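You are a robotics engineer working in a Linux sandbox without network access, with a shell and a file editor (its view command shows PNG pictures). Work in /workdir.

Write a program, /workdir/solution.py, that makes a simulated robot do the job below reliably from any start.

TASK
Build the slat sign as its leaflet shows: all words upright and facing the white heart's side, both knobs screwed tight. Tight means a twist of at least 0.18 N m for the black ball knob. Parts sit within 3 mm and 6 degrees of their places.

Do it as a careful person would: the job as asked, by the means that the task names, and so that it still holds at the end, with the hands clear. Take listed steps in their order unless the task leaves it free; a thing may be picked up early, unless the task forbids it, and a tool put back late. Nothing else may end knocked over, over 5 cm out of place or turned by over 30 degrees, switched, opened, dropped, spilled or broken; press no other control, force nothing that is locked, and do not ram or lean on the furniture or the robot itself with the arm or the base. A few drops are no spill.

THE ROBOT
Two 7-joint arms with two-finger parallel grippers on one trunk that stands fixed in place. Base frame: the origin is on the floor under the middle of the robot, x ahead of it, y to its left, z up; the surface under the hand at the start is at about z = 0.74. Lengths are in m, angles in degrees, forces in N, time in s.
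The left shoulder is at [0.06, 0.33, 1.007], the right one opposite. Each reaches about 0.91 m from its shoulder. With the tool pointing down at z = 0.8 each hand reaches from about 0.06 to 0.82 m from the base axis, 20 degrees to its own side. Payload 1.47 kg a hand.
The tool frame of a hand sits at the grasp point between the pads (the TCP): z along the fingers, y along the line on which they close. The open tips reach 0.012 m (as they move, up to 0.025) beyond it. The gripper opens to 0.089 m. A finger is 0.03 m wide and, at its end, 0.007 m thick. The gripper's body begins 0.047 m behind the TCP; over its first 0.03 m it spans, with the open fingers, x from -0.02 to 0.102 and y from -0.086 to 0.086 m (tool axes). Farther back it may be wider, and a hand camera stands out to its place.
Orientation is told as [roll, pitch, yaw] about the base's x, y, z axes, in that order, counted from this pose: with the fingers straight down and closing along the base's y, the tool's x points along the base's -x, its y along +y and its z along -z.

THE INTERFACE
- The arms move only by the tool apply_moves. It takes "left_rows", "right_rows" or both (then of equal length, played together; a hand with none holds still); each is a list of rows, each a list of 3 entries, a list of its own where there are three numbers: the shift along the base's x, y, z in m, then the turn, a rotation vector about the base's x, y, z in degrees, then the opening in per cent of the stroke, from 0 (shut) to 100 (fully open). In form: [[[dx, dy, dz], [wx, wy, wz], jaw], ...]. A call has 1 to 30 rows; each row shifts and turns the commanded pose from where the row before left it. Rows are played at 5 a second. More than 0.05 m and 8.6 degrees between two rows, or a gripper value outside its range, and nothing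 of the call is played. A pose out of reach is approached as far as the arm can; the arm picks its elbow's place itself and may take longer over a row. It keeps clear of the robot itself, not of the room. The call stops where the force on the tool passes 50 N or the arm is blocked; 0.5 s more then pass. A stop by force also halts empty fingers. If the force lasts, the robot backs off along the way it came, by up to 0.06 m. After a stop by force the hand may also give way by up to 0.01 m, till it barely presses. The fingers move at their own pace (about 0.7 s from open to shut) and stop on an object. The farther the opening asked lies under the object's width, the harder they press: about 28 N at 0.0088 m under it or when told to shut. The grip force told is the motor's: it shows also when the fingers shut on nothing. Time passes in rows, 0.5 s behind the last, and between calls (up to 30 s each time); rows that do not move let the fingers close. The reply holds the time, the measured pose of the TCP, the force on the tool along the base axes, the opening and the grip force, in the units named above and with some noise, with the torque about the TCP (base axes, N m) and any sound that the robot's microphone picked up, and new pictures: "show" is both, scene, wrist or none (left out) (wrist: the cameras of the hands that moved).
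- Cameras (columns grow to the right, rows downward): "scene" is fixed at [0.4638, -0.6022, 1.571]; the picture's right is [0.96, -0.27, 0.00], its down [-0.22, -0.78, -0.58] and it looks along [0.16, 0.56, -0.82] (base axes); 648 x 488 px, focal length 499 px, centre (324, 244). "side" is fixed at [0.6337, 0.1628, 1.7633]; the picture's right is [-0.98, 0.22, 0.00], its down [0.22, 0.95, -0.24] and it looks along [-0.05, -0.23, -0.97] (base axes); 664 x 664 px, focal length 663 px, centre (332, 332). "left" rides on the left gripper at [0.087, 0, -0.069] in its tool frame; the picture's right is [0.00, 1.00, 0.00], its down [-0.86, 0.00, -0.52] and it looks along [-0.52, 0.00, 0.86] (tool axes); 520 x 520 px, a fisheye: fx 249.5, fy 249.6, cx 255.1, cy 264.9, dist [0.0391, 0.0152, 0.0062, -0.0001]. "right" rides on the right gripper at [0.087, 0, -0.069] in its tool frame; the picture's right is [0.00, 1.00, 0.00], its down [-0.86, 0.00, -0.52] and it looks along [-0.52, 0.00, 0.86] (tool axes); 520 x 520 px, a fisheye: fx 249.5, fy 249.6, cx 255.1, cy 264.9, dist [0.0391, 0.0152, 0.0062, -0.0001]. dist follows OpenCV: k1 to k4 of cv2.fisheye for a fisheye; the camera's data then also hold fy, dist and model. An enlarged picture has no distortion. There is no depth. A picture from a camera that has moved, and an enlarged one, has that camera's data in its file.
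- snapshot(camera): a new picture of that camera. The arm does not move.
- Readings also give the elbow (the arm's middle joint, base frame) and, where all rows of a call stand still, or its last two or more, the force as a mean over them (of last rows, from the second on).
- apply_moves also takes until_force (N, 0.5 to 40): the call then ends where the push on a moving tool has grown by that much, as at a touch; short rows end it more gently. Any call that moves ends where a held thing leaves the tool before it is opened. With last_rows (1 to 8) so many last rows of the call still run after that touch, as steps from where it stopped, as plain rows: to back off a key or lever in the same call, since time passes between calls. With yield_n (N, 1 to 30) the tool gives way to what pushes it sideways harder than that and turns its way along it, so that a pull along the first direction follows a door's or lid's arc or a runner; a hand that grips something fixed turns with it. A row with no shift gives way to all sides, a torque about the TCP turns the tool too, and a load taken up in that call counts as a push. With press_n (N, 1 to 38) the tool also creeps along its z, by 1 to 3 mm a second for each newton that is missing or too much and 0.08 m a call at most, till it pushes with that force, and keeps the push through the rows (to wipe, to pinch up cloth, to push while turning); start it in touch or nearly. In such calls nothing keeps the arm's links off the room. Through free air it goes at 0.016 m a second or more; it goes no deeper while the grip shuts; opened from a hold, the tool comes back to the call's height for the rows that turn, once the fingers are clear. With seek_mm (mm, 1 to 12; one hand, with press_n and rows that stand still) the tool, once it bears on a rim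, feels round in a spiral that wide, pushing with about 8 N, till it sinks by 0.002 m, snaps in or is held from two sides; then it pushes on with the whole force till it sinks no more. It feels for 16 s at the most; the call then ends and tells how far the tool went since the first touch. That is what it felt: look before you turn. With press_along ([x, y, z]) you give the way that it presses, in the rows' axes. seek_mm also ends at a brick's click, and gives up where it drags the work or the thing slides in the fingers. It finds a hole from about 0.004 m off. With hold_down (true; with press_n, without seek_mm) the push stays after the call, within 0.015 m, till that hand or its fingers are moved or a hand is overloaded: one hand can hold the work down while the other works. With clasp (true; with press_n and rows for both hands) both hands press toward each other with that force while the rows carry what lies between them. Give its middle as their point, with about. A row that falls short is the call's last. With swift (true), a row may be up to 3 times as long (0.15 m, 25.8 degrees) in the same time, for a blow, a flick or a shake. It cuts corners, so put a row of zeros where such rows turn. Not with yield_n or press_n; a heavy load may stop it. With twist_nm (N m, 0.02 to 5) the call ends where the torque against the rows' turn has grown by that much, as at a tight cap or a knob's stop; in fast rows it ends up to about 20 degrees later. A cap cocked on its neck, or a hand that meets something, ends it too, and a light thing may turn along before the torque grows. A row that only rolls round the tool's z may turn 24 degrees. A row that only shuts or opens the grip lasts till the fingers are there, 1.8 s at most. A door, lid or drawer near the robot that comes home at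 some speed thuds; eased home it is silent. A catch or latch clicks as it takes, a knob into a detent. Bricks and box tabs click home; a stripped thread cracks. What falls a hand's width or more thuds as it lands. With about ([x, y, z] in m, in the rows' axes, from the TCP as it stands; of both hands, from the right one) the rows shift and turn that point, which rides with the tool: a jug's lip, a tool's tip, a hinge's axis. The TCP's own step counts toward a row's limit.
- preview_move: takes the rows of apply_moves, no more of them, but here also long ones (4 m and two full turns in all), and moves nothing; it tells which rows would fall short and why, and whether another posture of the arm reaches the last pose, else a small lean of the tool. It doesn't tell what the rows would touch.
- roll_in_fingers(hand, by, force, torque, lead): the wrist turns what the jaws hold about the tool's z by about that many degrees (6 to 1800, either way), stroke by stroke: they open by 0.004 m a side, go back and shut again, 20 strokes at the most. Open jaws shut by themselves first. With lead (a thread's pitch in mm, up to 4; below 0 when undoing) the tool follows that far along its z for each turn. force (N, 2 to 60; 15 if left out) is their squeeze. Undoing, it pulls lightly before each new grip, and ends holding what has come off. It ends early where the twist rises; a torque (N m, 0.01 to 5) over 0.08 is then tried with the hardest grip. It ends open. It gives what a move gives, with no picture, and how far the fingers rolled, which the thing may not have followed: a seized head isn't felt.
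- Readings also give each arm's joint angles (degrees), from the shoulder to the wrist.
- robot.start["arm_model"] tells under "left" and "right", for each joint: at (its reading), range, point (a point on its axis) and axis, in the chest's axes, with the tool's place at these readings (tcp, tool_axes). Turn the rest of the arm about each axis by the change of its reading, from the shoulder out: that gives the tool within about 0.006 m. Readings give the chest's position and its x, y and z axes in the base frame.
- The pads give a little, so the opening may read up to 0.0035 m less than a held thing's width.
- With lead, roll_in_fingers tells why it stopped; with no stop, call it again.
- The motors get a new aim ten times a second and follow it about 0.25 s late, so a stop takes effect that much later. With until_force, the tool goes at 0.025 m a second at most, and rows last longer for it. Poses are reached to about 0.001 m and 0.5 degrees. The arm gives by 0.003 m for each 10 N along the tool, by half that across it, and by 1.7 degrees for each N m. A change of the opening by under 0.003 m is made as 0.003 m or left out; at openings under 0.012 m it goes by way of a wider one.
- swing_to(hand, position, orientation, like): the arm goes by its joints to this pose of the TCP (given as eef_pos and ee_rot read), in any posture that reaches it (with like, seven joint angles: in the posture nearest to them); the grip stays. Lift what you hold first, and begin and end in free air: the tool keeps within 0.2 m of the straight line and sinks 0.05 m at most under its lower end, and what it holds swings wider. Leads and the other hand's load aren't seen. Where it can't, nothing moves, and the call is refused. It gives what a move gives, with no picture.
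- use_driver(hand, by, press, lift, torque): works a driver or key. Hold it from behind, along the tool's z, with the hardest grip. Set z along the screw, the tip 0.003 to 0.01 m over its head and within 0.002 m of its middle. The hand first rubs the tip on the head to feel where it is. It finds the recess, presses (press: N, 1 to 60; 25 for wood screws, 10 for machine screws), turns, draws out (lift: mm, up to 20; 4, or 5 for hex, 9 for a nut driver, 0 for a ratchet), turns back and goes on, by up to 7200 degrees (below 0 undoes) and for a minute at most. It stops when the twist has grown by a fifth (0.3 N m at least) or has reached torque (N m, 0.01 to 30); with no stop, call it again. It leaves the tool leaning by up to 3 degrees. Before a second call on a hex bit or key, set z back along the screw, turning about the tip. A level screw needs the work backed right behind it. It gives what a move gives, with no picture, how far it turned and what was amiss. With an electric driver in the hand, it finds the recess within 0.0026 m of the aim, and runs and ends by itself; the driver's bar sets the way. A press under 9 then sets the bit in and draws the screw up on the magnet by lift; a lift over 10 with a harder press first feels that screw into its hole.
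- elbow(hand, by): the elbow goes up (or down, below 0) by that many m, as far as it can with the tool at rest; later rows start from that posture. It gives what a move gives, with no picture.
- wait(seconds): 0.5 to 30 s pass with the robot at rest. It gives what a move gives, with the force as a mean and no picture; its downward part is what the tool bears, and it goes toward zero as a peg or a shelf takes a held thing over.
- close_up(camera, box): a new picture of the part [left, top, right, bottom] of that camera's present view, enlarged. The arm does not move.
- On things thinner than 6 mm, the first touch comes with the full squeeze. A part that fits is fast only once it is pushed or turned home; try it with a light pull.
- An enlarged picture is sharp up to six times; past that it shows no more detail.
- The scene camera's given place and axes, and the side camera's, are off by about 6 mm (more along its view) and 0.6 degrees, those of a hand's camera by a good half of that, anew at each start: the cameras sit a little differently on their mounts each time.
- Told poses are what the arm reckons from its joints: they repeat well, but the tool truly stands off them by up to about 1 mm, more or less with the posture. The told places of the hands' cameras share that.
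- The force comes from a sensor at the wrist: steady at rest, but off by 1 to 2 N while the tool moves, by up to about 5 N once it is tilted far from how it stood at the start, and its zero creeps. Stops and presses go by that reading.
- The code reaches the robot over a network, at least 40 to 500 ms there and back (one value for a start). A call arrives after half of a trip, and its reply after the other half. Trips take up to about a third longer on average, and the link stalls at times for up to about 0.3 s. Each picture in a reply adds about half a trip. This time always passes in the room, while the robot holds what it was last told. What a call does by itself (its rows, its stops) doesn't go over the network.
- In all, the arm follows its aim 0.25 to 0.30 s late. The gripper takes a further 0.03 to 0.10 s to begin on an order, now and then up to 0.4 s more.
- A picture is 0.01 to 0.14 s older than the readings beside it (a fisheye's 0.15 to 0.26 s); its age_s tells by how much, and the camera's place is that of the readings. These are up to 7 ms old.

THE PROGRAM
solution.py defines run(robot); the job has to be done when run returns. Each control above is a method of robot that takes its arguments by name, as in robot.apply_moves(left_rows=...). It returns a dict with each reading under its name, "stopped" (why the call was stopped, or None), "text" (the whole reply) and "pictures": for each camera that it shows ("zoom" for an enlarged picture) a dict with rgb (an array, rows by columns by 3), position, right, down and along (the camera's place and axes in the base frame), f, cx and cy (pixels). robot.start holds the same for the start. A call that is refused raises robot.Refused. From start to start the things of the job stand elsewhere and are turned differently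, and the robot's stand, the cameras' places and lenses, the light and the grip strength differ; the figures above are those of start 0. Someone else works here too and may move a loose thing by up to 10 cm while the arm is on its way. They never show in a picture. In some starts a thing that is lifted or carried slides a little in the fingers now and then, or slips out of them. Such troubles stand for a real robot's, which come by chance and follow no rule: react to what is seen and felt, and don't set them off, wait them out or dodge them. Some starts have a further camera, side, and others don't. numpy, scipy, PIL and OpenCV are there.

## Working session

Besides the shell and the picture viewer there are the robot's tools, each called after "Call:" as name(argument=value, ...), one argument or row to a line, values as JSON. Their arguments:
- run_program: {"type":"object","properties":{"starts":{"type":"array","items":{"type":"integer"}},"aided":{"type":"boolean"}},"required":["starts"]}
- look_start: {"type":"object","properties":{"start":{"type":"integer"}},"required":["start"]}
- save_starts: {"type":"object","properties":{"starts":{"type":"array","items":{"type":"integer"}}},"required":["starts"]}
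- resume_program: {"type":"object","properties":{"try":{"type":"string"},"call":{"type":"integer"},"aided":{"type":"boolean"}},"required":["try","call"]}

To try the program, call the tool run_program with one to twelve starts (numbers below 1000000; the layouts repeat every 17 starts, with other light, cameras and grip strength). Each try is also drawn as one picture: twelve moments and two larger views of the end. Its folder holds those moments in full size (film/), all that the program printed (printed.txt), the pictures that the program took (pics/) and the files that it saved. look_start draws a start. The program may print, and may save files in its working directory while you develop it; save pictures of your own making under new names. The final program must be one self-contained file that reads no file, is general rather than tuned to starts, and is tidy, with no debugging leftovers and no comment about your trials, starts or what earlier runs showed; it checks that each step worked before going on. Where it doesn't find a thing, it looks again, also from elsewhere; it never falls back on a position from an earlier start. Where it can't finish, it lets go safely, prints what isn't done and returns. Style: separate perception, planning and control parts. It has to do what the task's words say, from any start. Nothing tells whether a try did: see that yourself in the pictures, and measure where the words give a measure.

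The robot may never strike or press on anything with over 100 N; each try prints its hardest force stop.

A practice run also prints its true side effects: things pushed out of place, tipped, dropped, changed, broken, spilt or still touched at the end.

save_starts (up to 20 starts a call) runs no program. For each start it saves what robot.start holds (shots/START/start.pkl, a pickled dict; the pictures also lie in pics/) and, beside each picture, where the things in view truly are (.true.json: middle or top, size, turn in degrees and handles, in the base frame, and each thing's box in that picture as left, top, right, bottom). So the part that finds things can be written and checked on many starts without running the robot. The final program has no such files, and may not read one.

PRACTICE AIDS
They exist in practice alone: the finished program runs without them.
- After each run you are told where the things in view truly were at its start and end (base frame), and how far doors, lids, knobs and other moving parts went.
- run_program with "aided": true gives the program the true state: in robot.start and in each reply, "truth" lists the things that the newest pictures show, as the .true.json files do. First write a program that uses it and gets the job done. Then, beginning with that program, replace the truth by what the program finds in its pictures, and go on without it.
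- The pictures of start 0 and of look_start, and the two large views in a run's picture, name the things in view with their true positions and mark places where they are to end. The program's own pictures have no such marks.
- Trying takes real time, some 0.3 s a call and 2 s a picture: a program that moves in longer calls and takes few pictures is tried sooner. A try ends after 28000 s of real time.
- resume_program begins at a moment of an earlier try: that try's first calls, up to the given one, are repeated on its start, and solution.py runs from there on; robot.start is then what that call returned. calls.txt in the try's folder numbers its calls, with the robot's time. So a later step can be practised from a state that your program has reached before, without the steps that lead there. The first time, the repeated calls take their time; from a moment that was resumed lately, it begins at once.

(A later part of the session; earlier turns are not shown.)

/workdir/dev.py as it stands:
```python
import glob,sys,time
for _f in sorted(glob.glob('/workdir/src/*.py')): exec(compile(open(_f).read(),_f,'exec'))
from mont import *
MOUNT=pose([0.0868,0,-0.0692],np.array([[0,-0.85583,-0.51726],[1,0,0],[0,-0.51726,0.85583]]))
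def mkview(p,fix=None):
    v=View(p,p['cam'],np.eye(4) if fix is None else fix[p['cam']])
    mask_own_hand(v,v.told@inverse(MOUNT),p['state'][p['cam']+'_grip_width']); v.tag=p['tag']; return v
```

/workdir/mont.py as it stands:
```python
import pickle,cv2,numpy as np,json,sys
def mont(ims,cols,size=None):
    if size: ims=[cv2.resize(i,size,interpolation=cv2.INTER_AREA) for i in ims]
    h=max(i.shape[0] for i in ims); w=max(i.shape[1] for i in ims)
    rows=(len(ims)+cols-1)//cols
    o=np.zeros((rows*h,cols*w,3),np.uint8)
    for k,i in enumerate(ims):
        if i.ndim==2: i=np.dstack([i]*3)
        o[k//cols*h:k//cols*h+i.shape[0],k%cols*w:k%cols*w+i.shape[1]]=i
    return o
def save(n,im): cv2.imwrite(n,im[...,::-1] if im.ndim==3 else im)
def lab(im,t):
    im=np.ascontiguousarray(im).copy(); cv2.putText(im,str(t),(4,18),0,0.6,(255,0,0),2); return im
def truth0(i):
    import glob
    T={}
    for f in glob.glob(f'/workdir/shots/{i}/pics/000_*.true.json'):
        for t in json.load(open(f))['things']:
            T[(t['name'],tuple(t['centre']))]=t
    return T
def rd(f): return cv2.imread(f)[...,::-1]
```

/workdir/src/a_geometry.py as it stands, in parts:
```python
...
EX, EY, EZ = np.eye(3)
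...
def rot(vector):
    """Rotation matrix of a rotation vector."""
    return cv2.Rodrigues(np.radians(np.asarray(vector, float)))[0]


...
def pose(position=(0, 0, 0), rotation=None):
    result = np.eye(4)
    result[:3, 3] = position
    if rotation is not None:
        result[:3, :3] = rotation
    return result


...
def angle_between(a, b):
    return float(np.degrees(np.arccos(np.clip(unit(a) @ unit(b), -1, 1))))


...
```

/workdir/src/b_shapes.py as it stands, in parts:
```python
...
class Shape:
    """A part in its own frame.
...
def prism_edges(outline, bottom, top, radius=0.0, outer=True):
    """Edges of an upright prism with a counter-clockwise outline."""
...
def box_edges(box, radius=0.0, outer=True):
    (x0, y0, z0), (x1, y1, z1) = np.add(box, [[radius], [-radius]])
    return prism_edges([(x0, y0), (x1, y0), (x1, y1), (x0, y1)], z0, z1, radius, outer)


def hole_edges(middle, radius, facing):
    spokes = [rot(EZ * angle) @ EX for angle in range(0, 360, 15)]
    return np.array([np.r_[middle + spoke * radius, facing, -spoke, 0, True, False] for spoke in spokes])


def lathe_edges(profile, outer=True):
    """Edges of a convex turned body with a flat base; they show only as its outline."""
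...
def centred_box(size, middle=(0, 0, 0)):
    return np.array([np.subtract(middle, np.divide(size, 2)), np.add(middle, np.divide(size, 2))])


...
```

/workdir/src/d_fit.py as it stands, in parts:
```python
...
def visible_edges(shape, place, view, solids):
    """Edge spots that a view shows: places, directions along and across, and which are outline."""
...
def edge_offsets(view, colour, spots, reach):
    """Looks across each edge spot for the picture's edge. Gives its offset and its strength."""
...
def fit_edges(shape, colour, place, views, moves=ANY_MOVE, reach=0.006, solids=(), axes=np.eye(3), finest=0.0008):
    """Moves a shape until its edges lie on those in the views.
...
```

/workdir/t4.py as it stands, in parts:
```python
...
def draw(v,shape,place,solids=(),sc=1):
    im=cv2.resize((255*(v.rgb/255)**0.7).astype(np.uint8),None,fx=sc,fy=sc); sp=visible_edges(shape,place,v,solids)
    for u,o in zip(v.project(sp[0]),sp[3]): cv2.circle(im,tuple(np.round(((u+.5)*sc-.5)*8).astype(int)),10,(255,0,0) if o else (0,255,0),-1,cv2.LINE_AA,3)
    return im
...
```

View /workdir/start0/pics/000_scene.png

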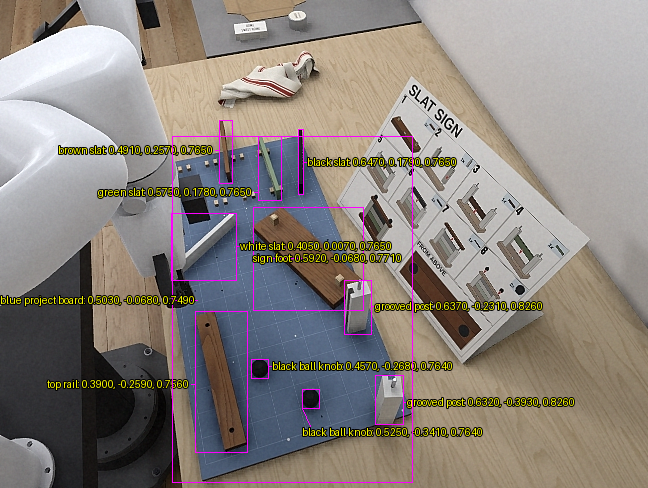

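```bash
cd /workdir && python3 -c "
from mont import *
for i in range(17):
    T=truth0(i)
    print('--',i, ' | '.join(f\"{t['name'].replace('grooved ','').replace('black ball ','').replace(' slat','').replace('sign ','').replace('top ','')} {t['centre'][0]:.3f},{t['centre'][1]:.3f} y{t['yaw']:.0f}\"+(f\" T{t['tilt']:.0f}\" if t['tilt'] else '') for k,t in sorted(T.items()) if any(w in t['name'] for w in ('slat','post','knob','rail','foot')) and 'leaflet' not in t['name']))
print(list(truth0(0).values())[:2]); print(set(k[0] for k in truth0(0)))
"; cat x5.py; cat t4.py
```

```text
-- 0 knob 0.457,-0.268 y-111 | knob 0.525,-0.341 y-110 | black 0.647,0.179 y76 | brown 0.491,0.257 y85 | green 0.575,0.178 y-89 | post 0.632,-0.393 y75 | post 0.637,-0.231 y180 | foot 0.592,-0.068 y116 | rail 0.390,-0.259 y-87 | white 0.405,0.007 y-144
-- 1 knob 0.404,-0.232 y-151 | knob 0.467,-0.313 y170 | black 0.430,0.175 y-90 | brown 0.264,0.215 y-107 | green 0.584,0.094 y-100 | post 0.469,-0.368 y-118 | post 0.519,-0.341 y-89 | foot 0.435,-0.070 y-90 | rail 0.300,-0.260 y-88 | white 0.331,0.114 y92
-- 2 knob 0.489,-0.385 y-22 | knob 0.567,-0.323 y-84 | black 0.553,0.125 y-100 | brown 0.364,0.118 y-89 | green 0.452,0.184 y120 | post 0.373,-0.293 y-130 | post 0.498,-0.304 y67 | foot 0.486,-0.129 y-55 | rail 0.302,-0.318 y-87 | white 0.268,0.189 y-101
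-- 3 knob 0.508,-0.329 y162 | knob 0.569,-0.302 y96 | black 0.629,0.329 y110 | brown 0.495,0.359 y-83 | green 0.317,0.107 y107 T102 | post 0.667,-0.261 y-175 | post 0.678,-0.214 y178 | foot 0.627,-0.061 y-99 | rail 0.400,-0.160 y-88 | white 0.410,0.275 y-90
-- 4 knob 0.331,-0.067 y-152 T26 | knob 0.534,-0.408 y-97 | black 0.533,0.094 y-99 | brown 0.471,0.141 y-91 | green 0.655,-0.028 y87 | post 0.524,-0.548 y177 T90 | post 0.637,-0.331 y-116 | foot 0.505,-0.093 y9 | rail 0.395,-0.292 y-89 | white 0.392,0.207 y-116
-- 5 knob 0.219,-0.306 y90 T90 | knob 0.560,-0.256 y125 | black 0.429,0.166 y-91 | brown 0.539,0.171 y83 | green 0.261,0.231 y68 | post 0.437,-0.339 y-23 | post 0.554,-0.343 y-167 | foot 0.502,-0.068 y110 | rail 0.293,-0.267 y-89 | white 0.372,0.258 y87
-- 6 knob 0.411,0.073 y172 | knob 0.575,-0.221 y-80 | black 0.417,0.153 y-174 | brown 0.601,0.111 y-73 | green 0.562,0.266 y-168 | post 0.584,-0.376 y114 | post 0.694,-0.266 y-88 T52 | foot 0.483,-0.010 y-89 | rail 0.349,-0.201 y-87 | white 0.343,0.267 y-24
-- 7 knob 0.370,0.134 y-34 | knob 0.522,-0.321 y-130 | black 0.647,0.119 y83 | brown 0.527,0.315 y-142 | green 0.677,0.331 y100 | post 0.405,-0.397 y-104 T90 | post 0.613,-0.300 y-14 | foot 0.537,0.036 y-90 | rail 0.403,-0.155 y-88 | white 0.358,0.343 y81
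-- 8 knob 0.465,-0.436 y10 | knob 0.526,-0.440 y-139 T135 | black 0.430,0.175 y-90 | brown 0.294,0.194 y-137 | green 0.553,0.017 y68 | post 0.463,-0.315 y-19 | post 0.559,-0.295 y-43 | foot 0.383,-0.108 y95 | rail 0.300,-0.260 y-88 | white 0.258,0.028 y-73
-- 9 knob 0.562,-0.274 y28 | knob 0.579,-0.188 y-70 | black 0.329,0.084 y-42 | brown 0.424,0.228 y-89 | green 0.556,0.327 y119 T7 | post 0.564,-0.348 y13 | post 0.624,-0.286 y-141 | foot 0.544,0.001 y108 | rail 0.359,-0.208 y-87 | white 0.341,0.267 y-46
-- 10 knob 0.492,-0.348 y-87 | knob 0.573,-0.300 y-125 | black 0.480,0.225 y-90 | brown 0.397,0.256 y113 | green 0.572,0.256 y107 | post 0.409,-0.481 y-108 T90 | post 0.556,-0.237 y101 | foot 0.560,-0.004 y77 | rail 0.350,-0.210 y-88 | white 0.325,0.055 y-140
-- 11 knob 0.359,-0.182 y-81 | knob 0.438,-0.244 y69 | black 0.482,0.360 y67 | brown 0.255,0.311 y-116 | green 0.578,0.162 y-92 | post 0.449,-0.304 y-136 | post 0.517,-0.211 y-16 | foot 0.370,0.092 y-156 | rail 0.290,-0.156 y-90 | white 0.341,0.343 y97
-- 12 knob 0.372,-0.275 y-156 | knob 0.551,-0.164 y159 | black 0.549,0.277 y-107 | brown 0.348,0.183 y94 | green 0.480,0.140 y165 | post 0.531,-0.232 y-99 | post 0.537,-0.329 y-157 | foot 0.420,0.034 y-3 | rail 0.288,-0.178 y-90 | white 0.397,0.278 y92
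-- 13 knob 0.628,-0.280 y177 | knob 0.630,-0.207 y73 | black 0.369,0.269 y-70 T102 | brown 0.550,0.123 y95 | green 0.716,0.139 y106 | post 0.543,-0.344 y159 | post 0.598,0.062 y-54 | foot 0.628,-0.072 y-16 | rail 0.450,-0.210 y-88 | white 0.488,0.301 y-85
-- 14 knob 0.516,-0.191 y40 | knob 0.565,-0.136 y-166 | black 0.563,0.180 y95 | brown 0.340,0.355 y-75 | green 0.438,0.209 y-170 | post 0.360,-0.142 y35 | post 0.447,-0.276 y-103 | foot 0.371,0.094 y-8 | rail 0.291,-0.137 y-88 | white 0.263,0.258 y-110
-- 15 knob 0.284,-0.259 y116 T29 | knob 0.473,-0.456 y114 | black 0.459,0.195 y-85 | brown 0.623,0.170 y42 | green 0.540,0.125 y-90 | post 0.596,-0.429 y124 | post 0.601,-0.318 y-169 | foot 0.608,-0.100 y92 | rail 0.350,-0.310 y-88 | white 0.343,-0.023 y122
-- 16 knob 0.367,-0.326 y-124 | knob 0.445,-0.447 y-112 | black 0.422,0.121 y-89 | brown 0.577,0.060 y88 | green 0.263,0.131 y86 | post 0.467,-0.277 y179 | post 0.534,-0.323 y2 | foot 0.387,-0.107 y88 | rail 0.303,-0.317 y-87 | white 0.302,0.118 y-89
[{'name': 'sign foot', 'centre': [0.592, -0.068, 0.771], 'size': [0.24, 0.076, 0.044], 'yaw': 116.0, 'tilt': 0, 'foot_top_z': [0.749, 0.793], 'box': [129, 247, 242, 316]}, {'name': 'grooved post', 'centre': [0.632, -0.393, 0.826], 'size': [0.032, 0.026, 0.154], 'yaw': 75.0, 'tilt': 0, 'foot_top_z': [0.749, 0.903], 'box': [29, 286, 79, 344]}]
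{'black slat', 'brown slat', 'green slat', 'blue project board', 'black ball knob', 'white slat', 'grooved post', 'sign foot', 'top rail'}
import sys
def both(x,goals):
    rows={}; n=1; dw={}
    for h,(P,R) in goals.items():
        P0,R0=x.pose(h); w=np.degrees(Rot.from_matrix(R@R0.T).as_rotvec()); d=np.array(P)-P0; dw[h]=(d,w)
        n=int(max(n,np.ceil(np.linalg.norm(d)/0.045),np.ceil(np.linalg.norm(w)/8.4)))
    for h,(d,w) in dw.items(): rows[h+'_rows']=[[(d/n).tolist(),(w/n).tolist(),100]]*n+[[[0,0,0],[0,0,0],100]]*4
    r=x.upd(x.r.apply_moves(**rows))
    print(r['time'],r['stopped'],r['left_joint angles'],r['right_joint angles'])
ST=[([0.40,0.10,1.04],y) for y in (10,95,180,265)]+[([0.58,0.10,1.05],180),([0.6,0.36,1.05],180)]+[([0.42,0.38,1.04],y) for y in (280,195,110,25)]
def survey(x):
    for k,((P,y),(Q,z)) in enumerate(zip(ST,ST[::-1])):
        both(x,{'right':(np.array(P)*[1,-1,1],Rz(-y)@DOWN),'left':(Q,Rz(z)@DOWN)})
        x.snap('left','survey'); x.snap('right','survey')
        for h,kk in (('right',0),('left',9),('right',8),('left',0)):
            if k==kk:
                P,R=x.pose(h)
                for s in (-1,1): x.zoom(h,P+R@[0,0.047*s,-0.002],0.028,'finger')
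def run(robot):
    sys.stdout=open('out.txt','w',buffering=1)
    x=X(robot); t0=time.time(); s=robot.start
    survey(x)
    A={h:Arm(s['arm_model'][h],pose(s['chest position'],np.transpose(s['chest axes']))) for h in HANDS}
    def swing(h,T):
        q=A[h].posture(T); t=x.s['time']; q0=np.array(x.s[h+'_joint angles'])
        try: r=x.upd(robot.swing_to(hand=h,position=T[:3,3].tolist(),orientation=R2rpy(T[:3,:3]).tolist(),like=q.tolist()))
        except robot.Refused as e: print('REF',e,T[:3,3],q.round()); return False
        print(h,round(r['time']-t,1),np.abs(q-q0).max().round(),r['stopped'],q.round(),(r[h+'_joint angles']-q).round(1),np.round((r[h+'_eef_pos']-T[:3,3])*1000,1),end=' ')
        for i in range(2):
            r=x.upd(robot.wait(seconds=0.5)); print(np.round((r[h+'_eef_pos']-T[:3,3])*1000,1),end=' ')
        print(); return True
    park={h:pose([0.3,0.5*SIDE[h],1.08],pointing_down(180)) for h in HANDS}
    swing('left',park['left'])
    for h in ('right','left'):
        for t in s['truth']:
            c=np.array(t['centre'])
            if not any(k in t['name'] for k in ('post','knob','rail','foot',' slat')) or (c[1]>0)!=(h=='left'): continue
            opts=[]
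            for a in range(15,360,30):
                R=pointing_down(t['yaw']+a); T=pose(np.r_[c[:2],1.04]+R[:,0]*((1.11-c[2])*0.55-0.087),R); q=A[h].posture(T)
                if q is not None and T[0,3]>0.2: opts.append((a,T,q))
            best=None
            for a,b in itertools.combinations(opts,2):
                sep=abs((a[0]-b[0]+180)%360-180); sc=abs(sep-120)-60*(abs(np.sin(np.radians(a[0])))+abs(np.sin(np.radians(b[0]))))
                if best is None or sc<best[0]: best=(sc,a,b)
            if best is None: print('noview',t); continue
            for a,T,q in sorted(best[1:],key=lambda o:abs(o[2][6]-x.s[h+'_joint angles'][6])):
                if swing(h,T):
                    x.zoom(h,c,np.linalg.norm(t['size'])/2+0.012,(t['name'],tuple(t['centre'])))
        swing(h,park[h])
    print(time.time()-t0)
    x.dump()
from dev import *
def fingers(w,q=(0,0.0145,0.0115,0.015,0.007)):
    d,a,tp,b,t=q; rows=[]
    for s in (-1,1):
        y=s*(w/2+d)
        rows+=[edge_spots([-a,y,-0.022],[-a,y,0.008],-EX,-s*EY),edge_spots([-0.011,y,tp],[0.011,y,tp],EZ,-s*EY),edge_spots([b,y+s*t,-0.006],[b,y+s*t,0.009],EX,s*EY)]
    return Shape('knob',[centred_box((0.03,w,0.04))],np.concatenate(rows))
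def vec(c): return np.r_[c[:3,3]*1000,rotvec(c)*10]
def draw(v,shape,place,solids=(),sc=1):
    im=cv2.resize((255*(v.rgb/255)**0.7).astype(np.uint8),None,fx=sc,fy=sc); sp=visible_edges(shape,place,v,solids)
    for u,o in zip(v.project(sp[0]),sp[3]): cv2.circle(im,tuple(np.round(((u+.5)*sc-.5)*8).astype(int)),10,(255,0,0) if o else (0,255,0),-1,cv2.LINE_AA,3)
    return im
if __name__=='__main__':
  out={};ims=[]
  for d in sorted(glob.glob('runs/008*')):
    L=pickle.load(open(d+'/log.pkl','rb')); fix={}
    for h in HANDS:
        P=[p for p in L if p['tag']=='finger' and p['cam']==h]; V=[View(p,h) for p in P]
        for v in V:
            v.pose=MOUNT; g=cv2.blur(v.rgb.max(2),(3,3)); v.colours={'black':np.clip((100-g.astype(float))*8,0,255).astype(np.uint8)}
        S=fingers(P[0]['state'][h+'_grip_width'])
        F,s=fit_edges(S,'black',np.eye(4),V,(0,1,2),0.008)
        fix[h]=inverse(MOUNT)@inverse(F)@MOUNT
        print(h,vec(fix[h]).round(1),round(s,2),P[0]['state'][h+'_grip_width'],end=' ')
        ims+=[draw(v,S,F) for v in V[:2]]
    print()
    V=[mkview(p,fix) for p in L if p['tag']=='survey']
    out[d]=calibrate(V,np.r_[vec(fix['left']),vec(fix['right'])])
  pickle.dump(out,open('cal.pkl','wb'))
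  save('v/a.png',mont(ims[:4],4,(400,400)))
```

```bash
cd /workdir && cat > t8.py <<'E'
from dev import *
L=pickle.load(open('runs/008_start42/log.pkl','rb'))
P=[p for p in L if isinstance(p['tag'],tuple)]
print([p['tag'][0] for p in P])
save('v/a.png',mont([p['rgb'] for p in P],5,(360,360)))
L=pickle.load(open('runs/006_start10/log.pkl','rb'))
print([(i,p['tag']) for i,p in enumerate(L) if p['tag']!='survey'])
E
python3 t8.py
```

```text
['sign foot', 'sign foot', 'grooved post', 'grooved post', 'grooved post', 'grooved post', 'top rail', 'top rail', 'black ball knob', 'black ball knob', 'black ball knob', 'black ball knob', 'brown slat', 'brown slat', 'green slat', 'green slat', 'white slat', 'white slat', 'black slat', 'black slat']
[(20, 'grooved post'), (21, 'grooved post'), (22, 'grooved post'), (23, 'grooved post'), (24, 'grooved post'), (25, 'grooved post'), (26, 'grooved post'), (27, 'grooved post'), (28, 'grooved post'), (29, 'grooved post'), (30, 'grooved post'), (31, 'grooved post'), (32, 'grooved post'), (33, 'grooved post'), (34, 'grooved post'), (35, 'grooved post'), (36, 'black ball knob'), (37, 'black ball knob'), (38, 'black ball knob'), (39, 'black ball knob'), (40, 'black ball knob'), (41, 'black ball knob'), (42, 'black ball knob'), (43, 'black ball knob'), (44, 'top rail'), (45, 'top rail'), (46, 'top rail'), (47, 'top rail'), (48, 'top rail'), (49, 'top rail'), (50, 'top rail'), (51, 'top rail'), (52, 'top rail'), (53, 'top rail'), (54, 'top rail'), (55, 'top rail'), (56, 'sign foot'), (57, 'sign foot'), (58, 'sign foot'), (59, 'sign foot'), (60, 'sign foot'), (61, 'sign foot'), (62, 'sign foot'), (63, 'sign foot'), (64, 'sign foot'), (65, 'sign foot'), (66, 'sign foot'), (67, 'sign foot')]
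```

View /workdir/v/a.png

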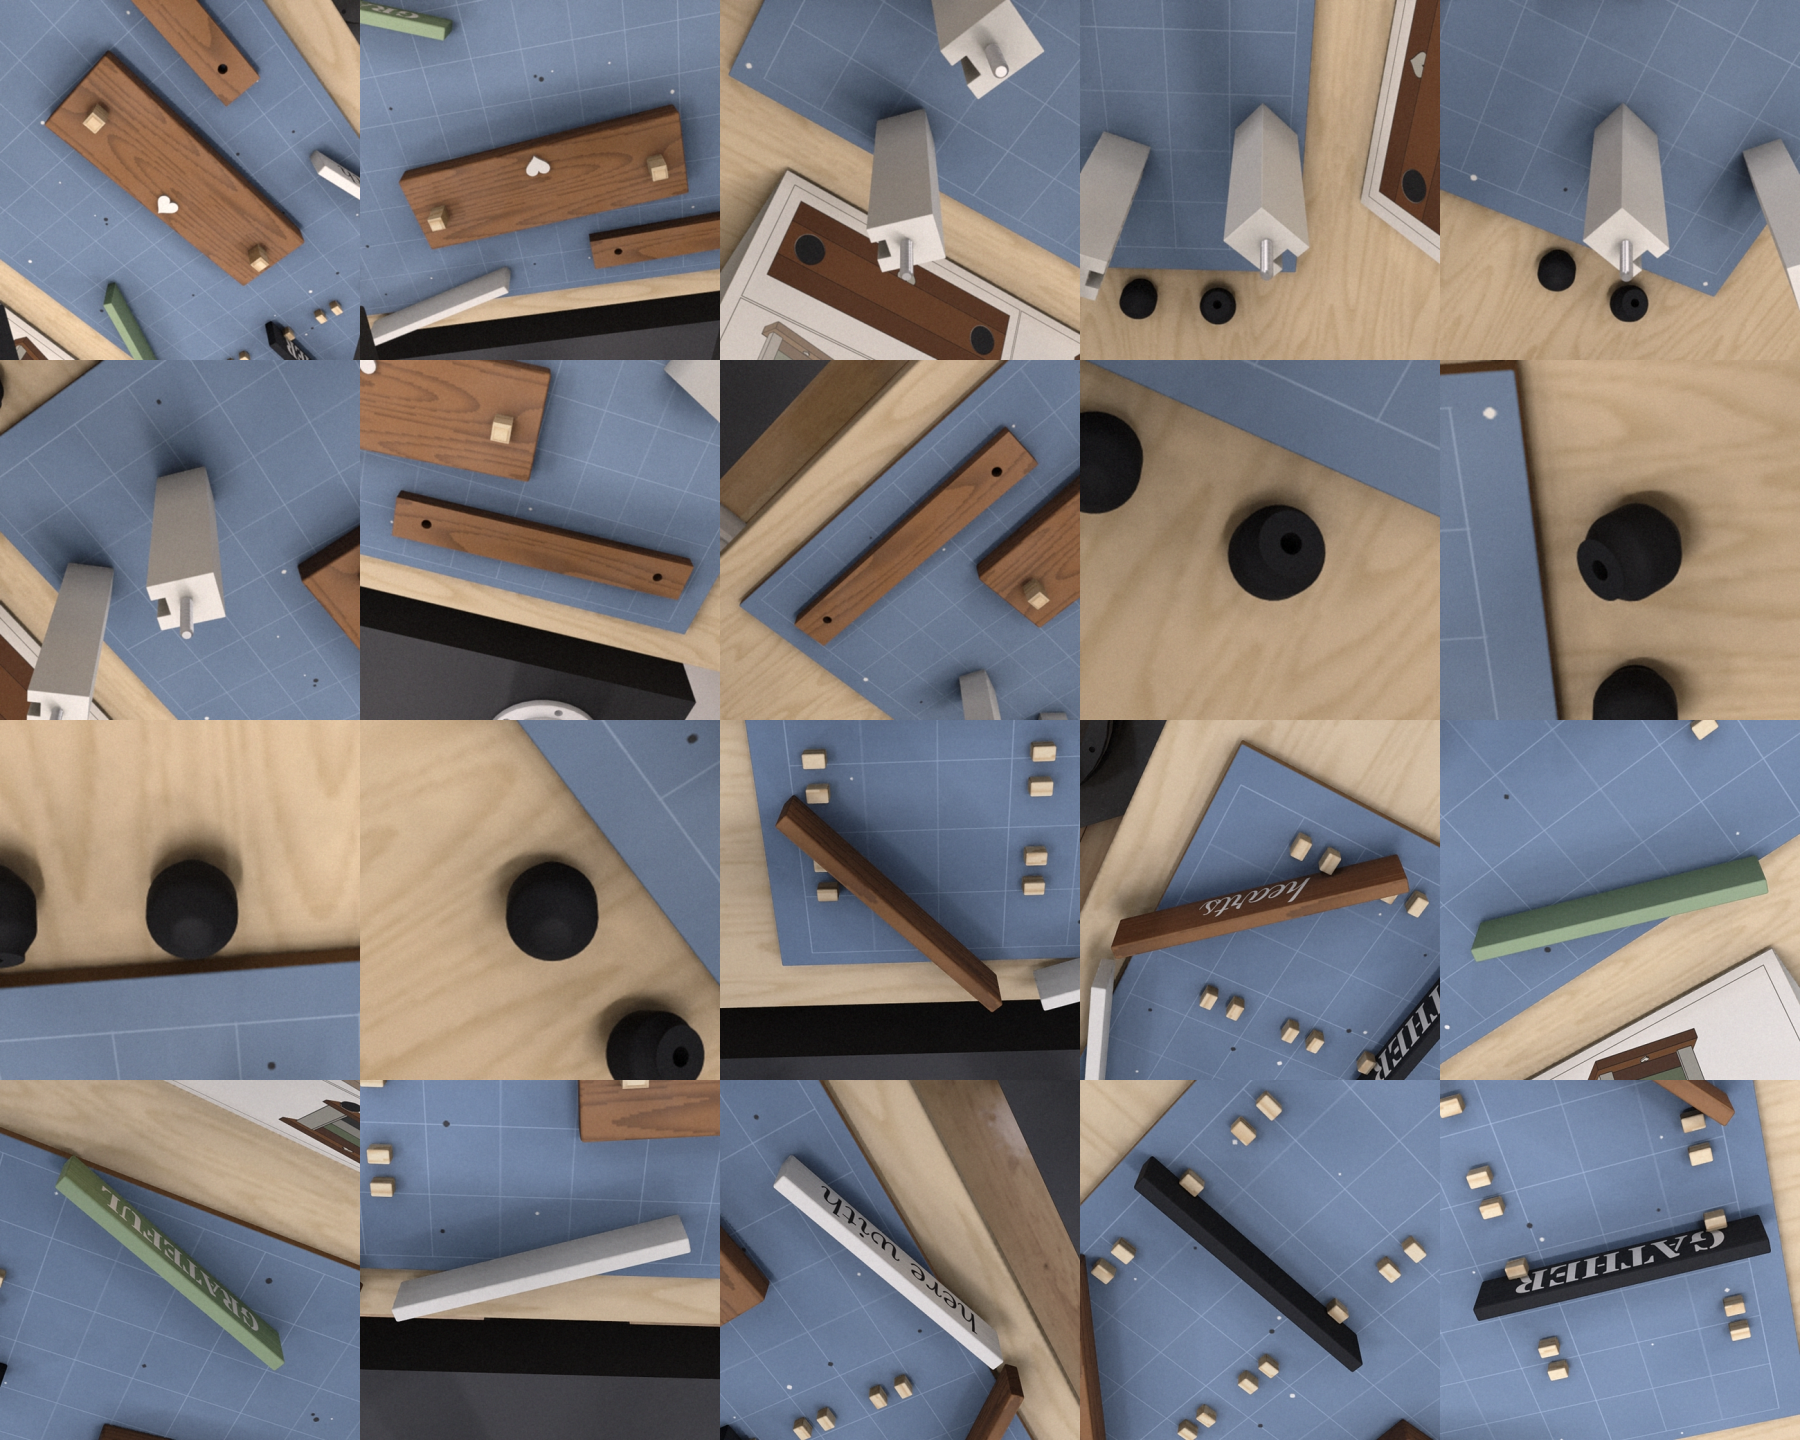

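```bash
cd /workdir && cat > t9.py <<'E'
from dev import *
def post(q):
    h,gw,gd,sx,sr,sh=q
    a,b=0.016,0.013
    o=[(-a,-b),(a,-b),(a,-gw/2),(a-gd,-gw/2),(a-gd,gw/2),(a,gw/2),(a,b),(-a,b)]
    e=prism_edges(o,0,h)
    st=lathe_edges(((sr,h),(sr,h+sh-0.002),(sr-0.0005,h+sh)),False); st[:,0]+=sx
    return Shape('post',[centred_box((0.032,0.026,h),(0,0,h/2))],np.r_[e,st])
def foot(q):
    h,r,tx,ty,tw,tv,ch,cw,th=q
    body=centred_box((0.24,0.076,h),(0,0,h/2)); B=[body]; E=[box_edges(body,r)]
    for s in (-1,1):
        b=centred_box((tw,tv,th-ch-h),(s*tx,ty,(th-ch+h)/2)); B.append(b); E.append(box_edges(b,0,False))
        c=centred_box((tw-2*cw,tv-2*cw,0.0001),(s*tx,ty,th)); e=box_edges(c,0,False); E.append(e[e[:,8]>0.9])
    return Shape('foot',B,np.concatenate(E))
def rail(q):
    hx,hr,h,w=q
    b=centred_box((0.24,w,h))
    return Shape('rail',[b],np.r_[box_edges(b),hole_edges(np.array([hx,0,h/2]),hr,EZ),hole_edges(np.array([-hx,0,h/2]),hr,EZ)])
def slat(q):
    t,h,r=q
    b=centred_box((0.171,t,h)); return Shape('slat',[b],box_edges(b,r))
K={'post':(post,[0.13,0.011,0.007,0,0.003,0.024],-0.077),'foot':(foot,[0.024,0.002,0.0965,0,0.013,0.013,0.003,0.0015,0.044],-0.022),'rail':(rail,[0.0965,0.004,0.014,0.034],0),' slat':(slat,[0.009,0.032,0.001],0)}
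cal=pickle.load(open('cal.pkl','rb'))
name=sys.argv[1]; make,q,dz=K[name]; q=np.array(q)
if len(sys.argv)>2: q=np.array(eval(sys.argv[2]))/1000
I=[]
for d in cal:
    L=pickle.load(open(d+'/log.pkl','rb')); T=truth0(int(d.split('start')[1])%17)
    for key in set(p['tag'] for p in L if isinstance(p['tag'],tuple) and name in p['tag'][0]):
        t=min((t for t in T.values() if t['name']==key[0]),key=lambda t:np.linalg.norm(np.subtract(t['centre'],key[1])))
        if t['tilt']: continue
        V=[mkview(p,cal[d][0]) for p in L if p['tag']==key]
        P=pose(np.add(t['centre'],[0,0,dz]),rot(EZ*t['yaw']))
        P,s=fit_edges(make(q),None,P,V,LEVEL_MOVE,0.003)
        for v in V:
            Q,s=fit_edges(make(q),None,P,[v],LEVEL_MOVE,0.0015,finest=0.0005)
            if s>0.6: I.append([Q,v])
print(len(I))
import builtins
for it in range(7):
    S=make(q); H=np.eye(len(q))*1e5; g=np.zeros(len(q))
    D=[]
    for k in range(len(q)):
        e=make(q+np.eye(len(q))[k]*1e-7).edges; assert e.shape==S.edges.shape; D.append(e)
    for inst in I:
        P,v=inst; P,s=fit_edges(S,None,P,[v],LEVEL_MOVE,0.0008,finest=0.0005); inst[0]=P
        sp=visible_edges(S,P,v,()); off,st,px=edge_offsets(v,None,sp,0.0015 if it<3 else 0.0007)
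        J=[]
        for e in D:
            p2=visible_edges(Shape(S.kind,S.boxes,e),P,v,())[0]
            if len(p2)!=len(off): break
            J.append(np.sum((p2-sp[0])*sp[2],1)/1e-7)
        else:
            J=np.array(J).T; A=np.c_[sp[2],np.cross(sp[0]-P[:3,3],sp[2])[:,2]]
            w=np.clip((st-1.2)/4,0,1)*np.where(sp[4],0.2,1)/((0.0006 if it<3 else 0.0003)**2+off**2)
            M=np.linalg.solve((A.T*w)@A,(A.T*w)@np.c_[J,off]); Z=np.c_[J,off]-A@M
            H+=(Z[:,:-1].T*w)@Z[:,:-1]; g+=(Z[:,:-1].T*w)@Z[:,-1]
    q=q+np.linalg.solve(H,g)*1.3; print((q*1000).round(2).tolist())
from t4 import draw
save('v/a.png',mont([draw(v,make(q),P,sc=1.5) for P,v in I[::7][:4]],2))
E
for n in post rail " slat" foot; do echo $n; python3 t9.py "$n" | tail -4; done
```

```text
post
[129.34, 10.03, 6.94, 0.02, 3.02, 24.6]
[129.34, 10.03, 6.94, 0.02, 3.02, 24.6]
[129.34, 10.03, 6.94, 0.01, 3.02, 24.6]
[129.34, 10.03, 6.94, 0.01, 3.02, 24.6]
rail
[95.13, 3.58, 13.46, 33.82]
[95.13, 3.58, 13.46, 33.83]
[95.13, 3.58, 13.46, 33.83]
[95.13, 3.58, 13.46, 33.83]
slat
[8.85, 31.57, 0.62]
[8.86, 31.59, 0.64]
[8.86, 31.6, 0.65]
[8.86, 31.6, 0.65]
foot
[21.65, 1.66, 95.13, -0.03, 12.19, 12.15, -0.03, -0.05, 41.73]
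[21.73, 1.71, 95.13, -0.02, 12.19, 12.15, -0.05, -0.06, 41.75]
[21.76, 1.74, 95.13, -0.02, 12.19, 12.15, -0.05, -0.06, 41.77]
[21.77, 1.74, 95.13, -0.02, 12.19, 12.15, -0.05, -0.06, 41.77]
```

View /workdir/v/a.png

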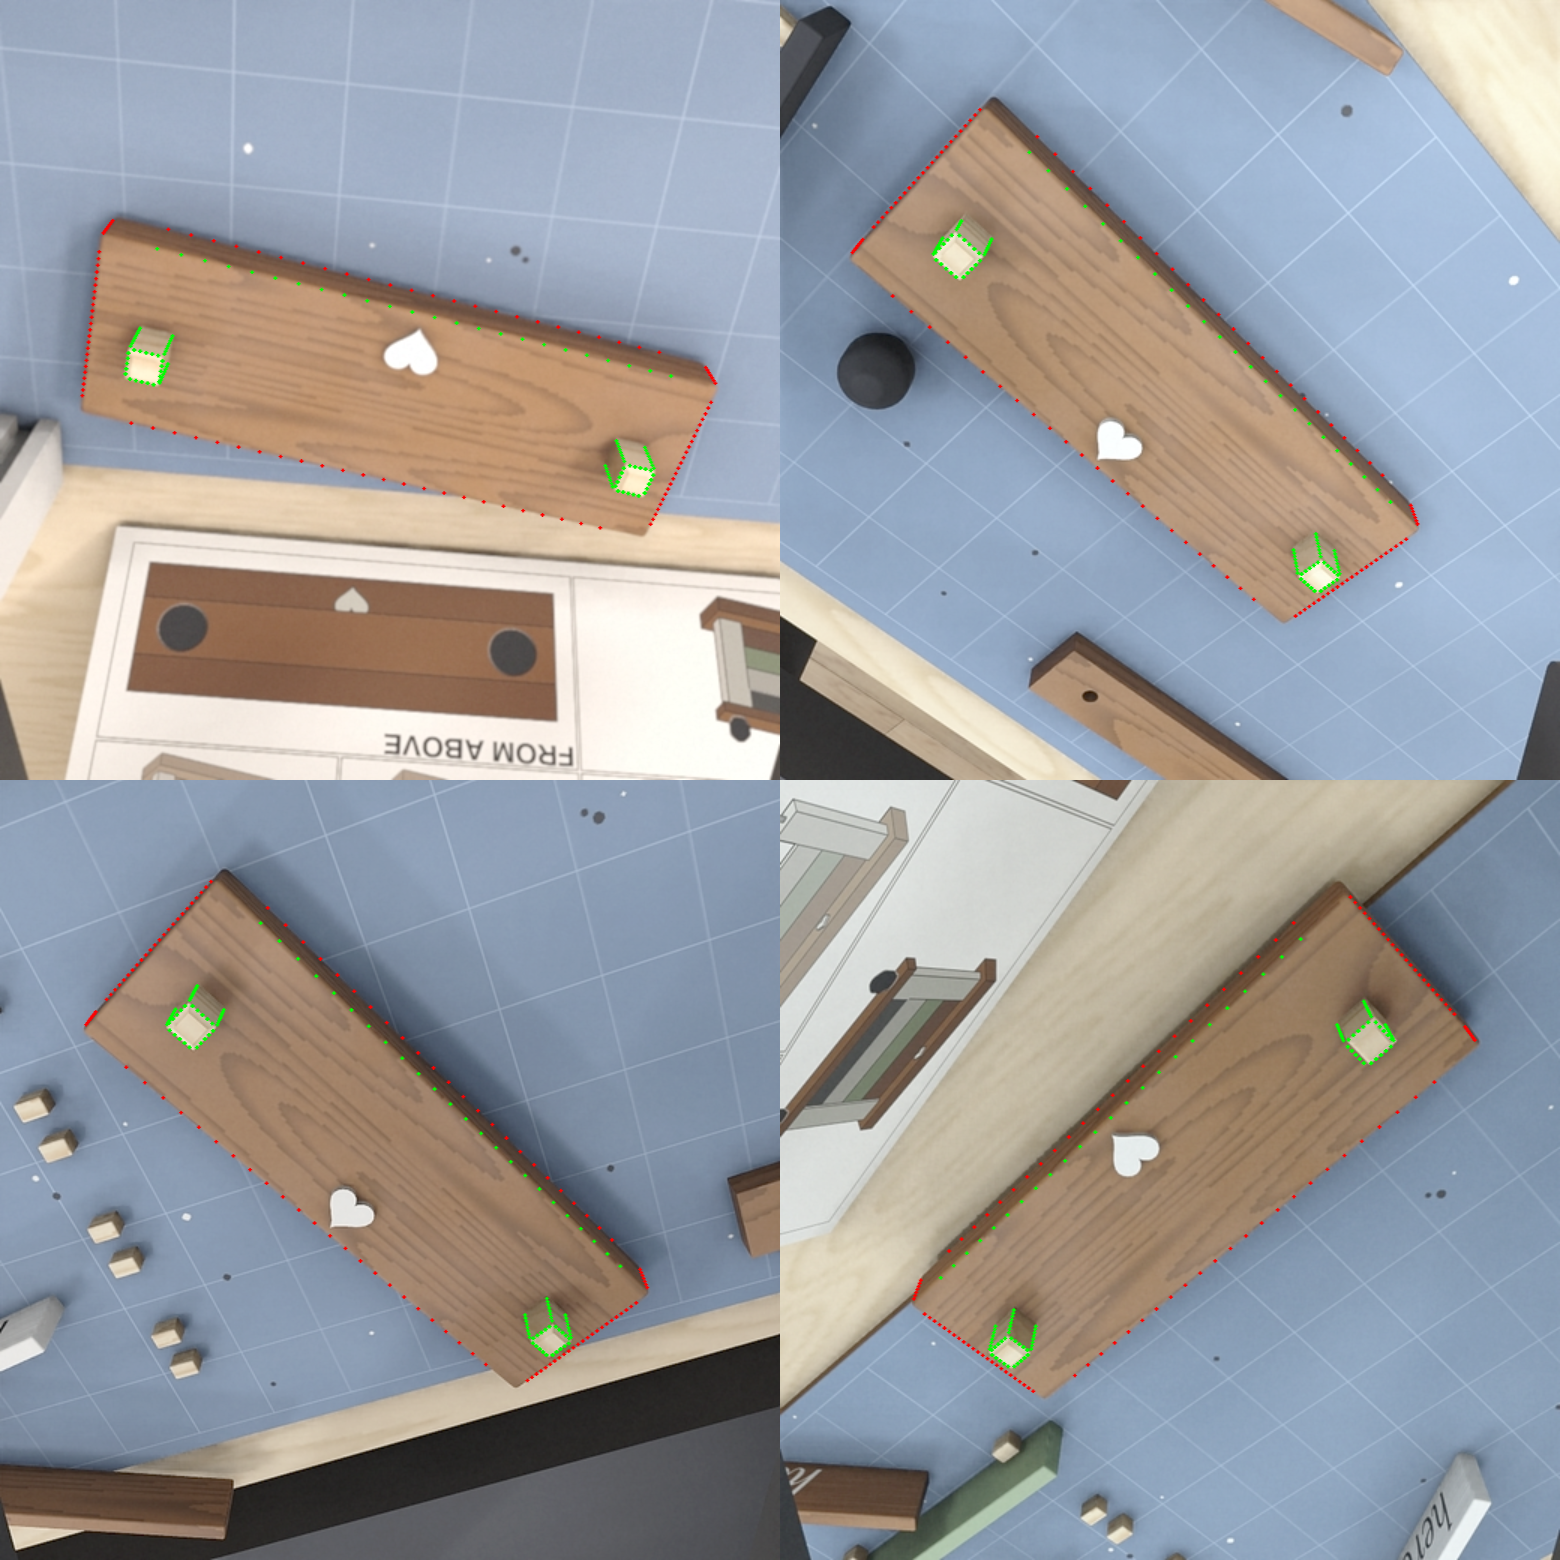

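```bash
cd /workdir
cat > t8.py <<'E'
from dev import *
ims=[]
g=lambda im:(255*np.clip(im/110,0,1)**0.7).astype(np.uint8)
L=pickle.load(open('runs/006_start8/log.pkl','rb'))
ims+=[g(p['rgb']) for p in L if p['tag']=='black ball knob'][:8]
for s in (38,39,49):
  L=pickle.load(open(f'runs/008_start{s}/log.pkl','rb'))
  T=[t for t in truth0(s%17).values() if 'knob' in t['name'] and t['tilt']][0]; print(T)
  ims+=[g(p['rgb']) for p in L if p['tag'][0]=='black ball knob' and np.linalg.norm(np.subtract(p['tag'][1],T['centre']))<0.01]
L=pickle.load(open('runs/006_start10/log.pkl','rb'))
ims+=[L[i]['rgb'] for i in range(20,36)][:10]
save('v/a.png',mont(ims,6,(260,260)))
E
python3 t8.py
```

```text
{'name': 'black ball knob', 'centre': [0.331, -0.067, 0.76], 'size': [0.028, 0.028, 0.03], 'yaw': -152.0, 'tilt': 26, 'foot_top_z': [0.738, 0.781], 'box': [157, 32, 188, 62]}
{'name': 'black ball knob', 'centre': [0.219, -0.306, 0.754], 'size': [0.028, 0.028, 0.03], 'yaw': 90.0, 'tilt': 90, 'foot_top_z': [0.737, 0.77], 'box': [-17, 65, 14, 101]}
{'name': 'black ball knob', 'centre': [0.284, -0.259, 0.76], 'size': [0.028, 0.028, 0.03], 'yaw': 116.0, 'tilt': 29, 'foot_top_z': [0.738, 0.782], 'box': [38, 137, 61, 160]}
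```

View /workdir/v/a.png

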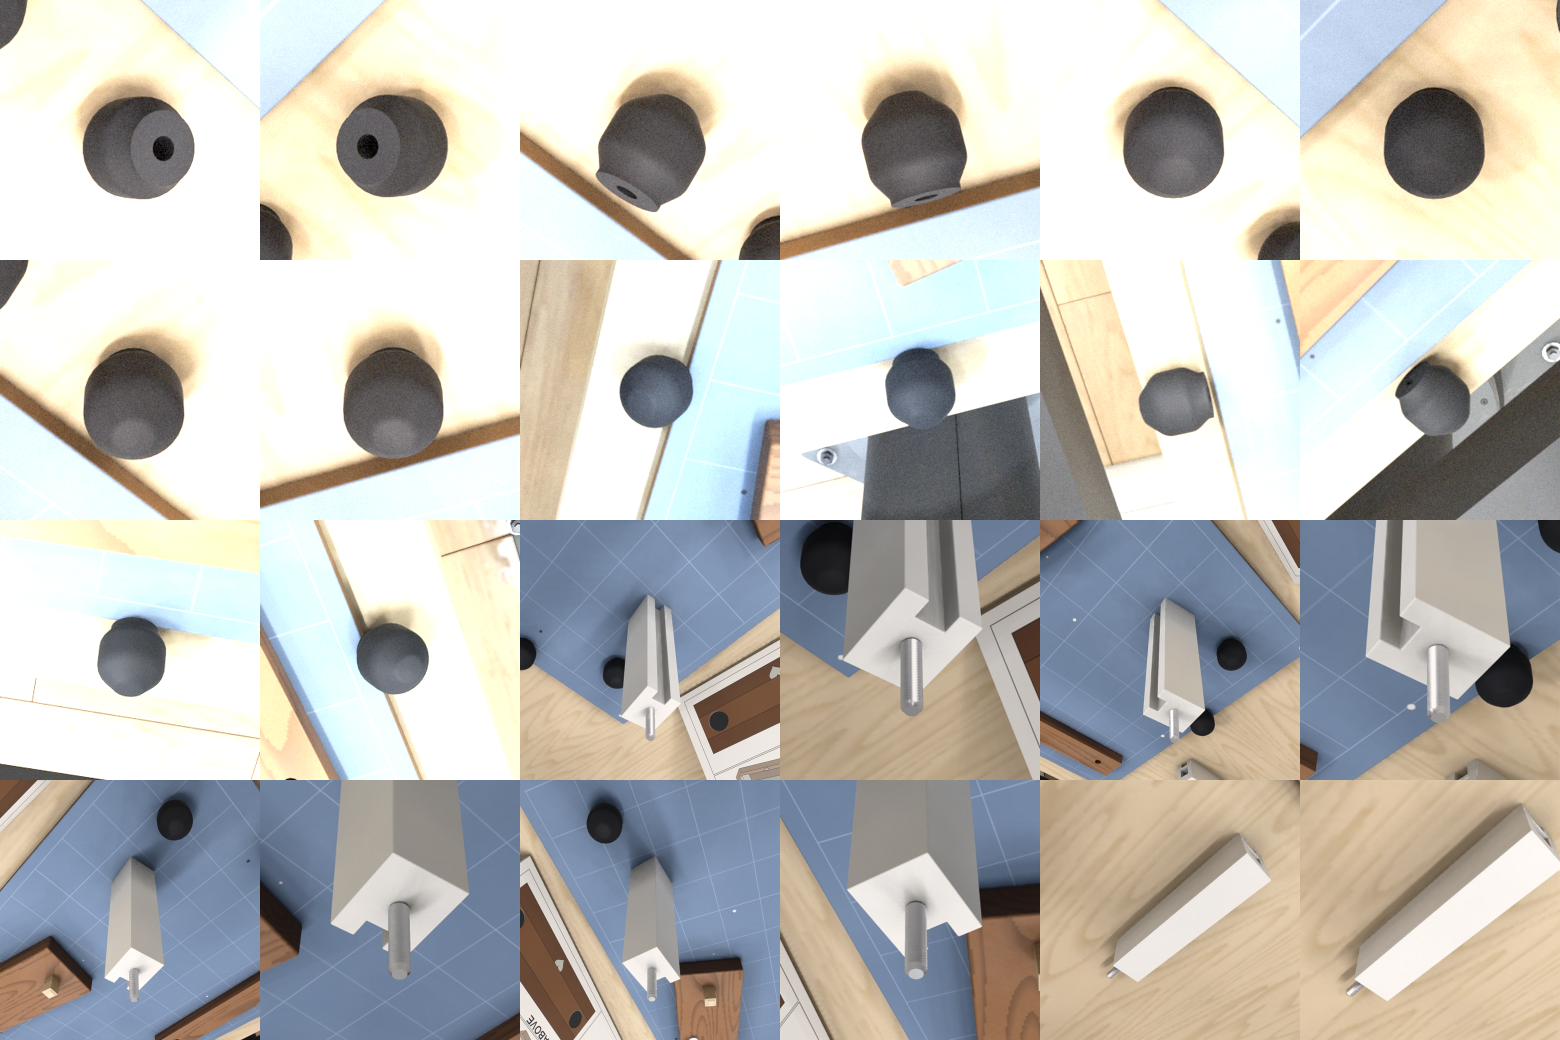

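```bash
cd /workdir && cat > t10.py <<'E'
from dev import *
from t4 import draw
def knob(q):
    r0,z1,z2,r3,r1,hr,zn=q
    e=lathe_edges(((r0,-0.015),(r0,zn)))
    f=lathe_edges(((r0,zn),(r1,z1),(r1,z2),(r3,0.015)))
    e=e[e[:,2]<-0.01499]; f=f[f[:,2]>zn+0.0015]
    base=hole_edges(-EZ*0.015,r0,-EZ); base[:,6:9]*=-1
    return Shape('knob',[centred_box((0.028,0.028,0.03))],np.r_[e,f,hole_edges(-EZ*0.015,hr,-EZ),base])
q=np.array([0.0105,-0.005,0.006,0.006,0.014,0.003,-0.0105]); make=knob
cal=pickle.load(open('cal.pkl','rb')); I=[]
for d in cal:
    L=pickle.load(open(d+'/log.pkl','rb')); T=truth0(int(d.split('start')[1])%17)
    for key in set(p['tag'] for p in L if isinstance(p['tag'],tuple) and 'knob' in p['tag'][0]):
        t=min((t for t in T.values() if t['name']==key[0]),key=lambda t:np.linalg.norm(np.subtract(t['centre'],key[1])))
        V=[mkview(p,cal[d][0]) for p in L if p['tag']==key]
        for v in V: g=cv2.blur(v.rgb.max(2),(3,3)); v.colours={'black':np.clip((60-g.astype(float))*12,0,255).astype(np.uint8)}
        if not t['tilt'] and len(I)>5: continue
        R=[]
        for a in (range(0,360,45) if t['tilt'] else [0]):
            P=pose(t['centre'],rot(EZ*a)@rot(EY*t['tilt'])); P,s=fit_edges(make(q),'black',P,V,(0,1,2),0.003); R.append(fit_edges(make(q),'black',P,V,ANY_MOVE if t['tilt'] else (0,1,2),0.003,finest=0.0004))
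        P,s=max(R,key=lambda r:r[1]); print(t['tilt'],round(angle_between(P[:3,2],EZ)),np.round([r[1] for r in R],2),((P[:3,3]-t['centre'])*1000).round(1))
        I.append([P,V,t['tilt']])
for it in range(8):
    S=make(q); H=np.eye(len(q))*1e5; g=np.zeros(len(q))
    D=[make(q+np.eye(len(q))[k]*1e-8).edges for k in range(len(q))]
    for inst in I:
        P,V,tl=inst; P,s=fit_edges(S,'black',P,V,ANY_MOVE if tl else (0,1,2),0.0008,finest=0.0004); inst[0]=P
        for v in V:
          sp=visible_edges(S,P,v,()); off,st,px=edge_offsets(v,'black',sp,0.0015 if it<3 else 0.0007)
          J=[]
          for e in D:
            p2=visible_edges(Shape(S.kind,S.boxes,e),P,v,())[0]
            if len(p2)!=len(off): break
            J.append(np.sum((p2-sp[0])*sp[2],1)/1e-8)
          else:
            J=np.array(J).T; A=sp[2]@v.pose[:3,:2]
            w=np.clip((st-1.2)/4,0,1)/((0.0006 if it<3 else 0.0003)**2+off**2)
            M=np.linalg.solve((A.T*w)@A,(A.T*w)@np.c_[J,off]); Z=np.c_[J,off]-A@M
            H+=(Z[:,:-1].T*w)@Z[:,:-1]; g+=(Z[:,:-1].T*w)@Z[:,-1]
    q=q+np.linalg.solve(H,g); print((q*1000).round(2).tolist())
print([(tl,round(angle_between(P[:3,2],EZ))) for P,V,tl in I if tl])
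save('v/a.png',mont([draw(v,make(q),P)[110:410,110:410] for P,V,tl in I if tl for v in V],4))
E
python3 t10.py
```

```text
0 0 [0.62] [ 0.7  0.  -0.8]
0 0 [0.47] [ 0.8 -0.1 -0.5]
0 0 [0.65] [-1.2 -0.  -1.9]
26 21 [0.37 0.44 0.36 0.48 0.51 0.5  0.42 0.56] [-0.7 -0.4 -1.2]
0 0 [0.56] [-1.   0.1 -0.9]
90 81 [0.5  0.37 0.36 0.49 0.51 0.38 0.4  0.45] [ 0.2 -0.   0.1]
135 149 [0.38 0.41 0.44 0.46 0.47 0.59 0.48 0.38] [-1.3  1.  -0.5]
29 18 [0.38 0.32 0.4  0.62 0.65 0.58 0.39 0.33] [-0. -0. -0.]
[10.68, -6.08, 5.41, 5.78, 13.88, 2.84, -10.36]
[10.83, -6.82, 4.85, 5.64, 13.83, 2.7, -9.9]
[10.96, -7.29, 4.34, 5.54, 13.82, 2.54, -9.27]
[10.99, -7.42, 4.04, 5.51, 13.81, 2.49, -7.9]
[11.04, -7.42, 3.79, 5.42, 13.82, 2.38, -7.9]
[11.08, -7.42, 3.55, 5.35, 13.82, 2.29, -7.9]
[11.11, -7.42, 3.32, 5.35, 13.81, 2.19, -7.9]
[11.14, -7.42, 3.12, 5.34, 13.8, 2.14, -7.9]
[(26, 20), (90, 81), (135, 142), (29, 17)]
```

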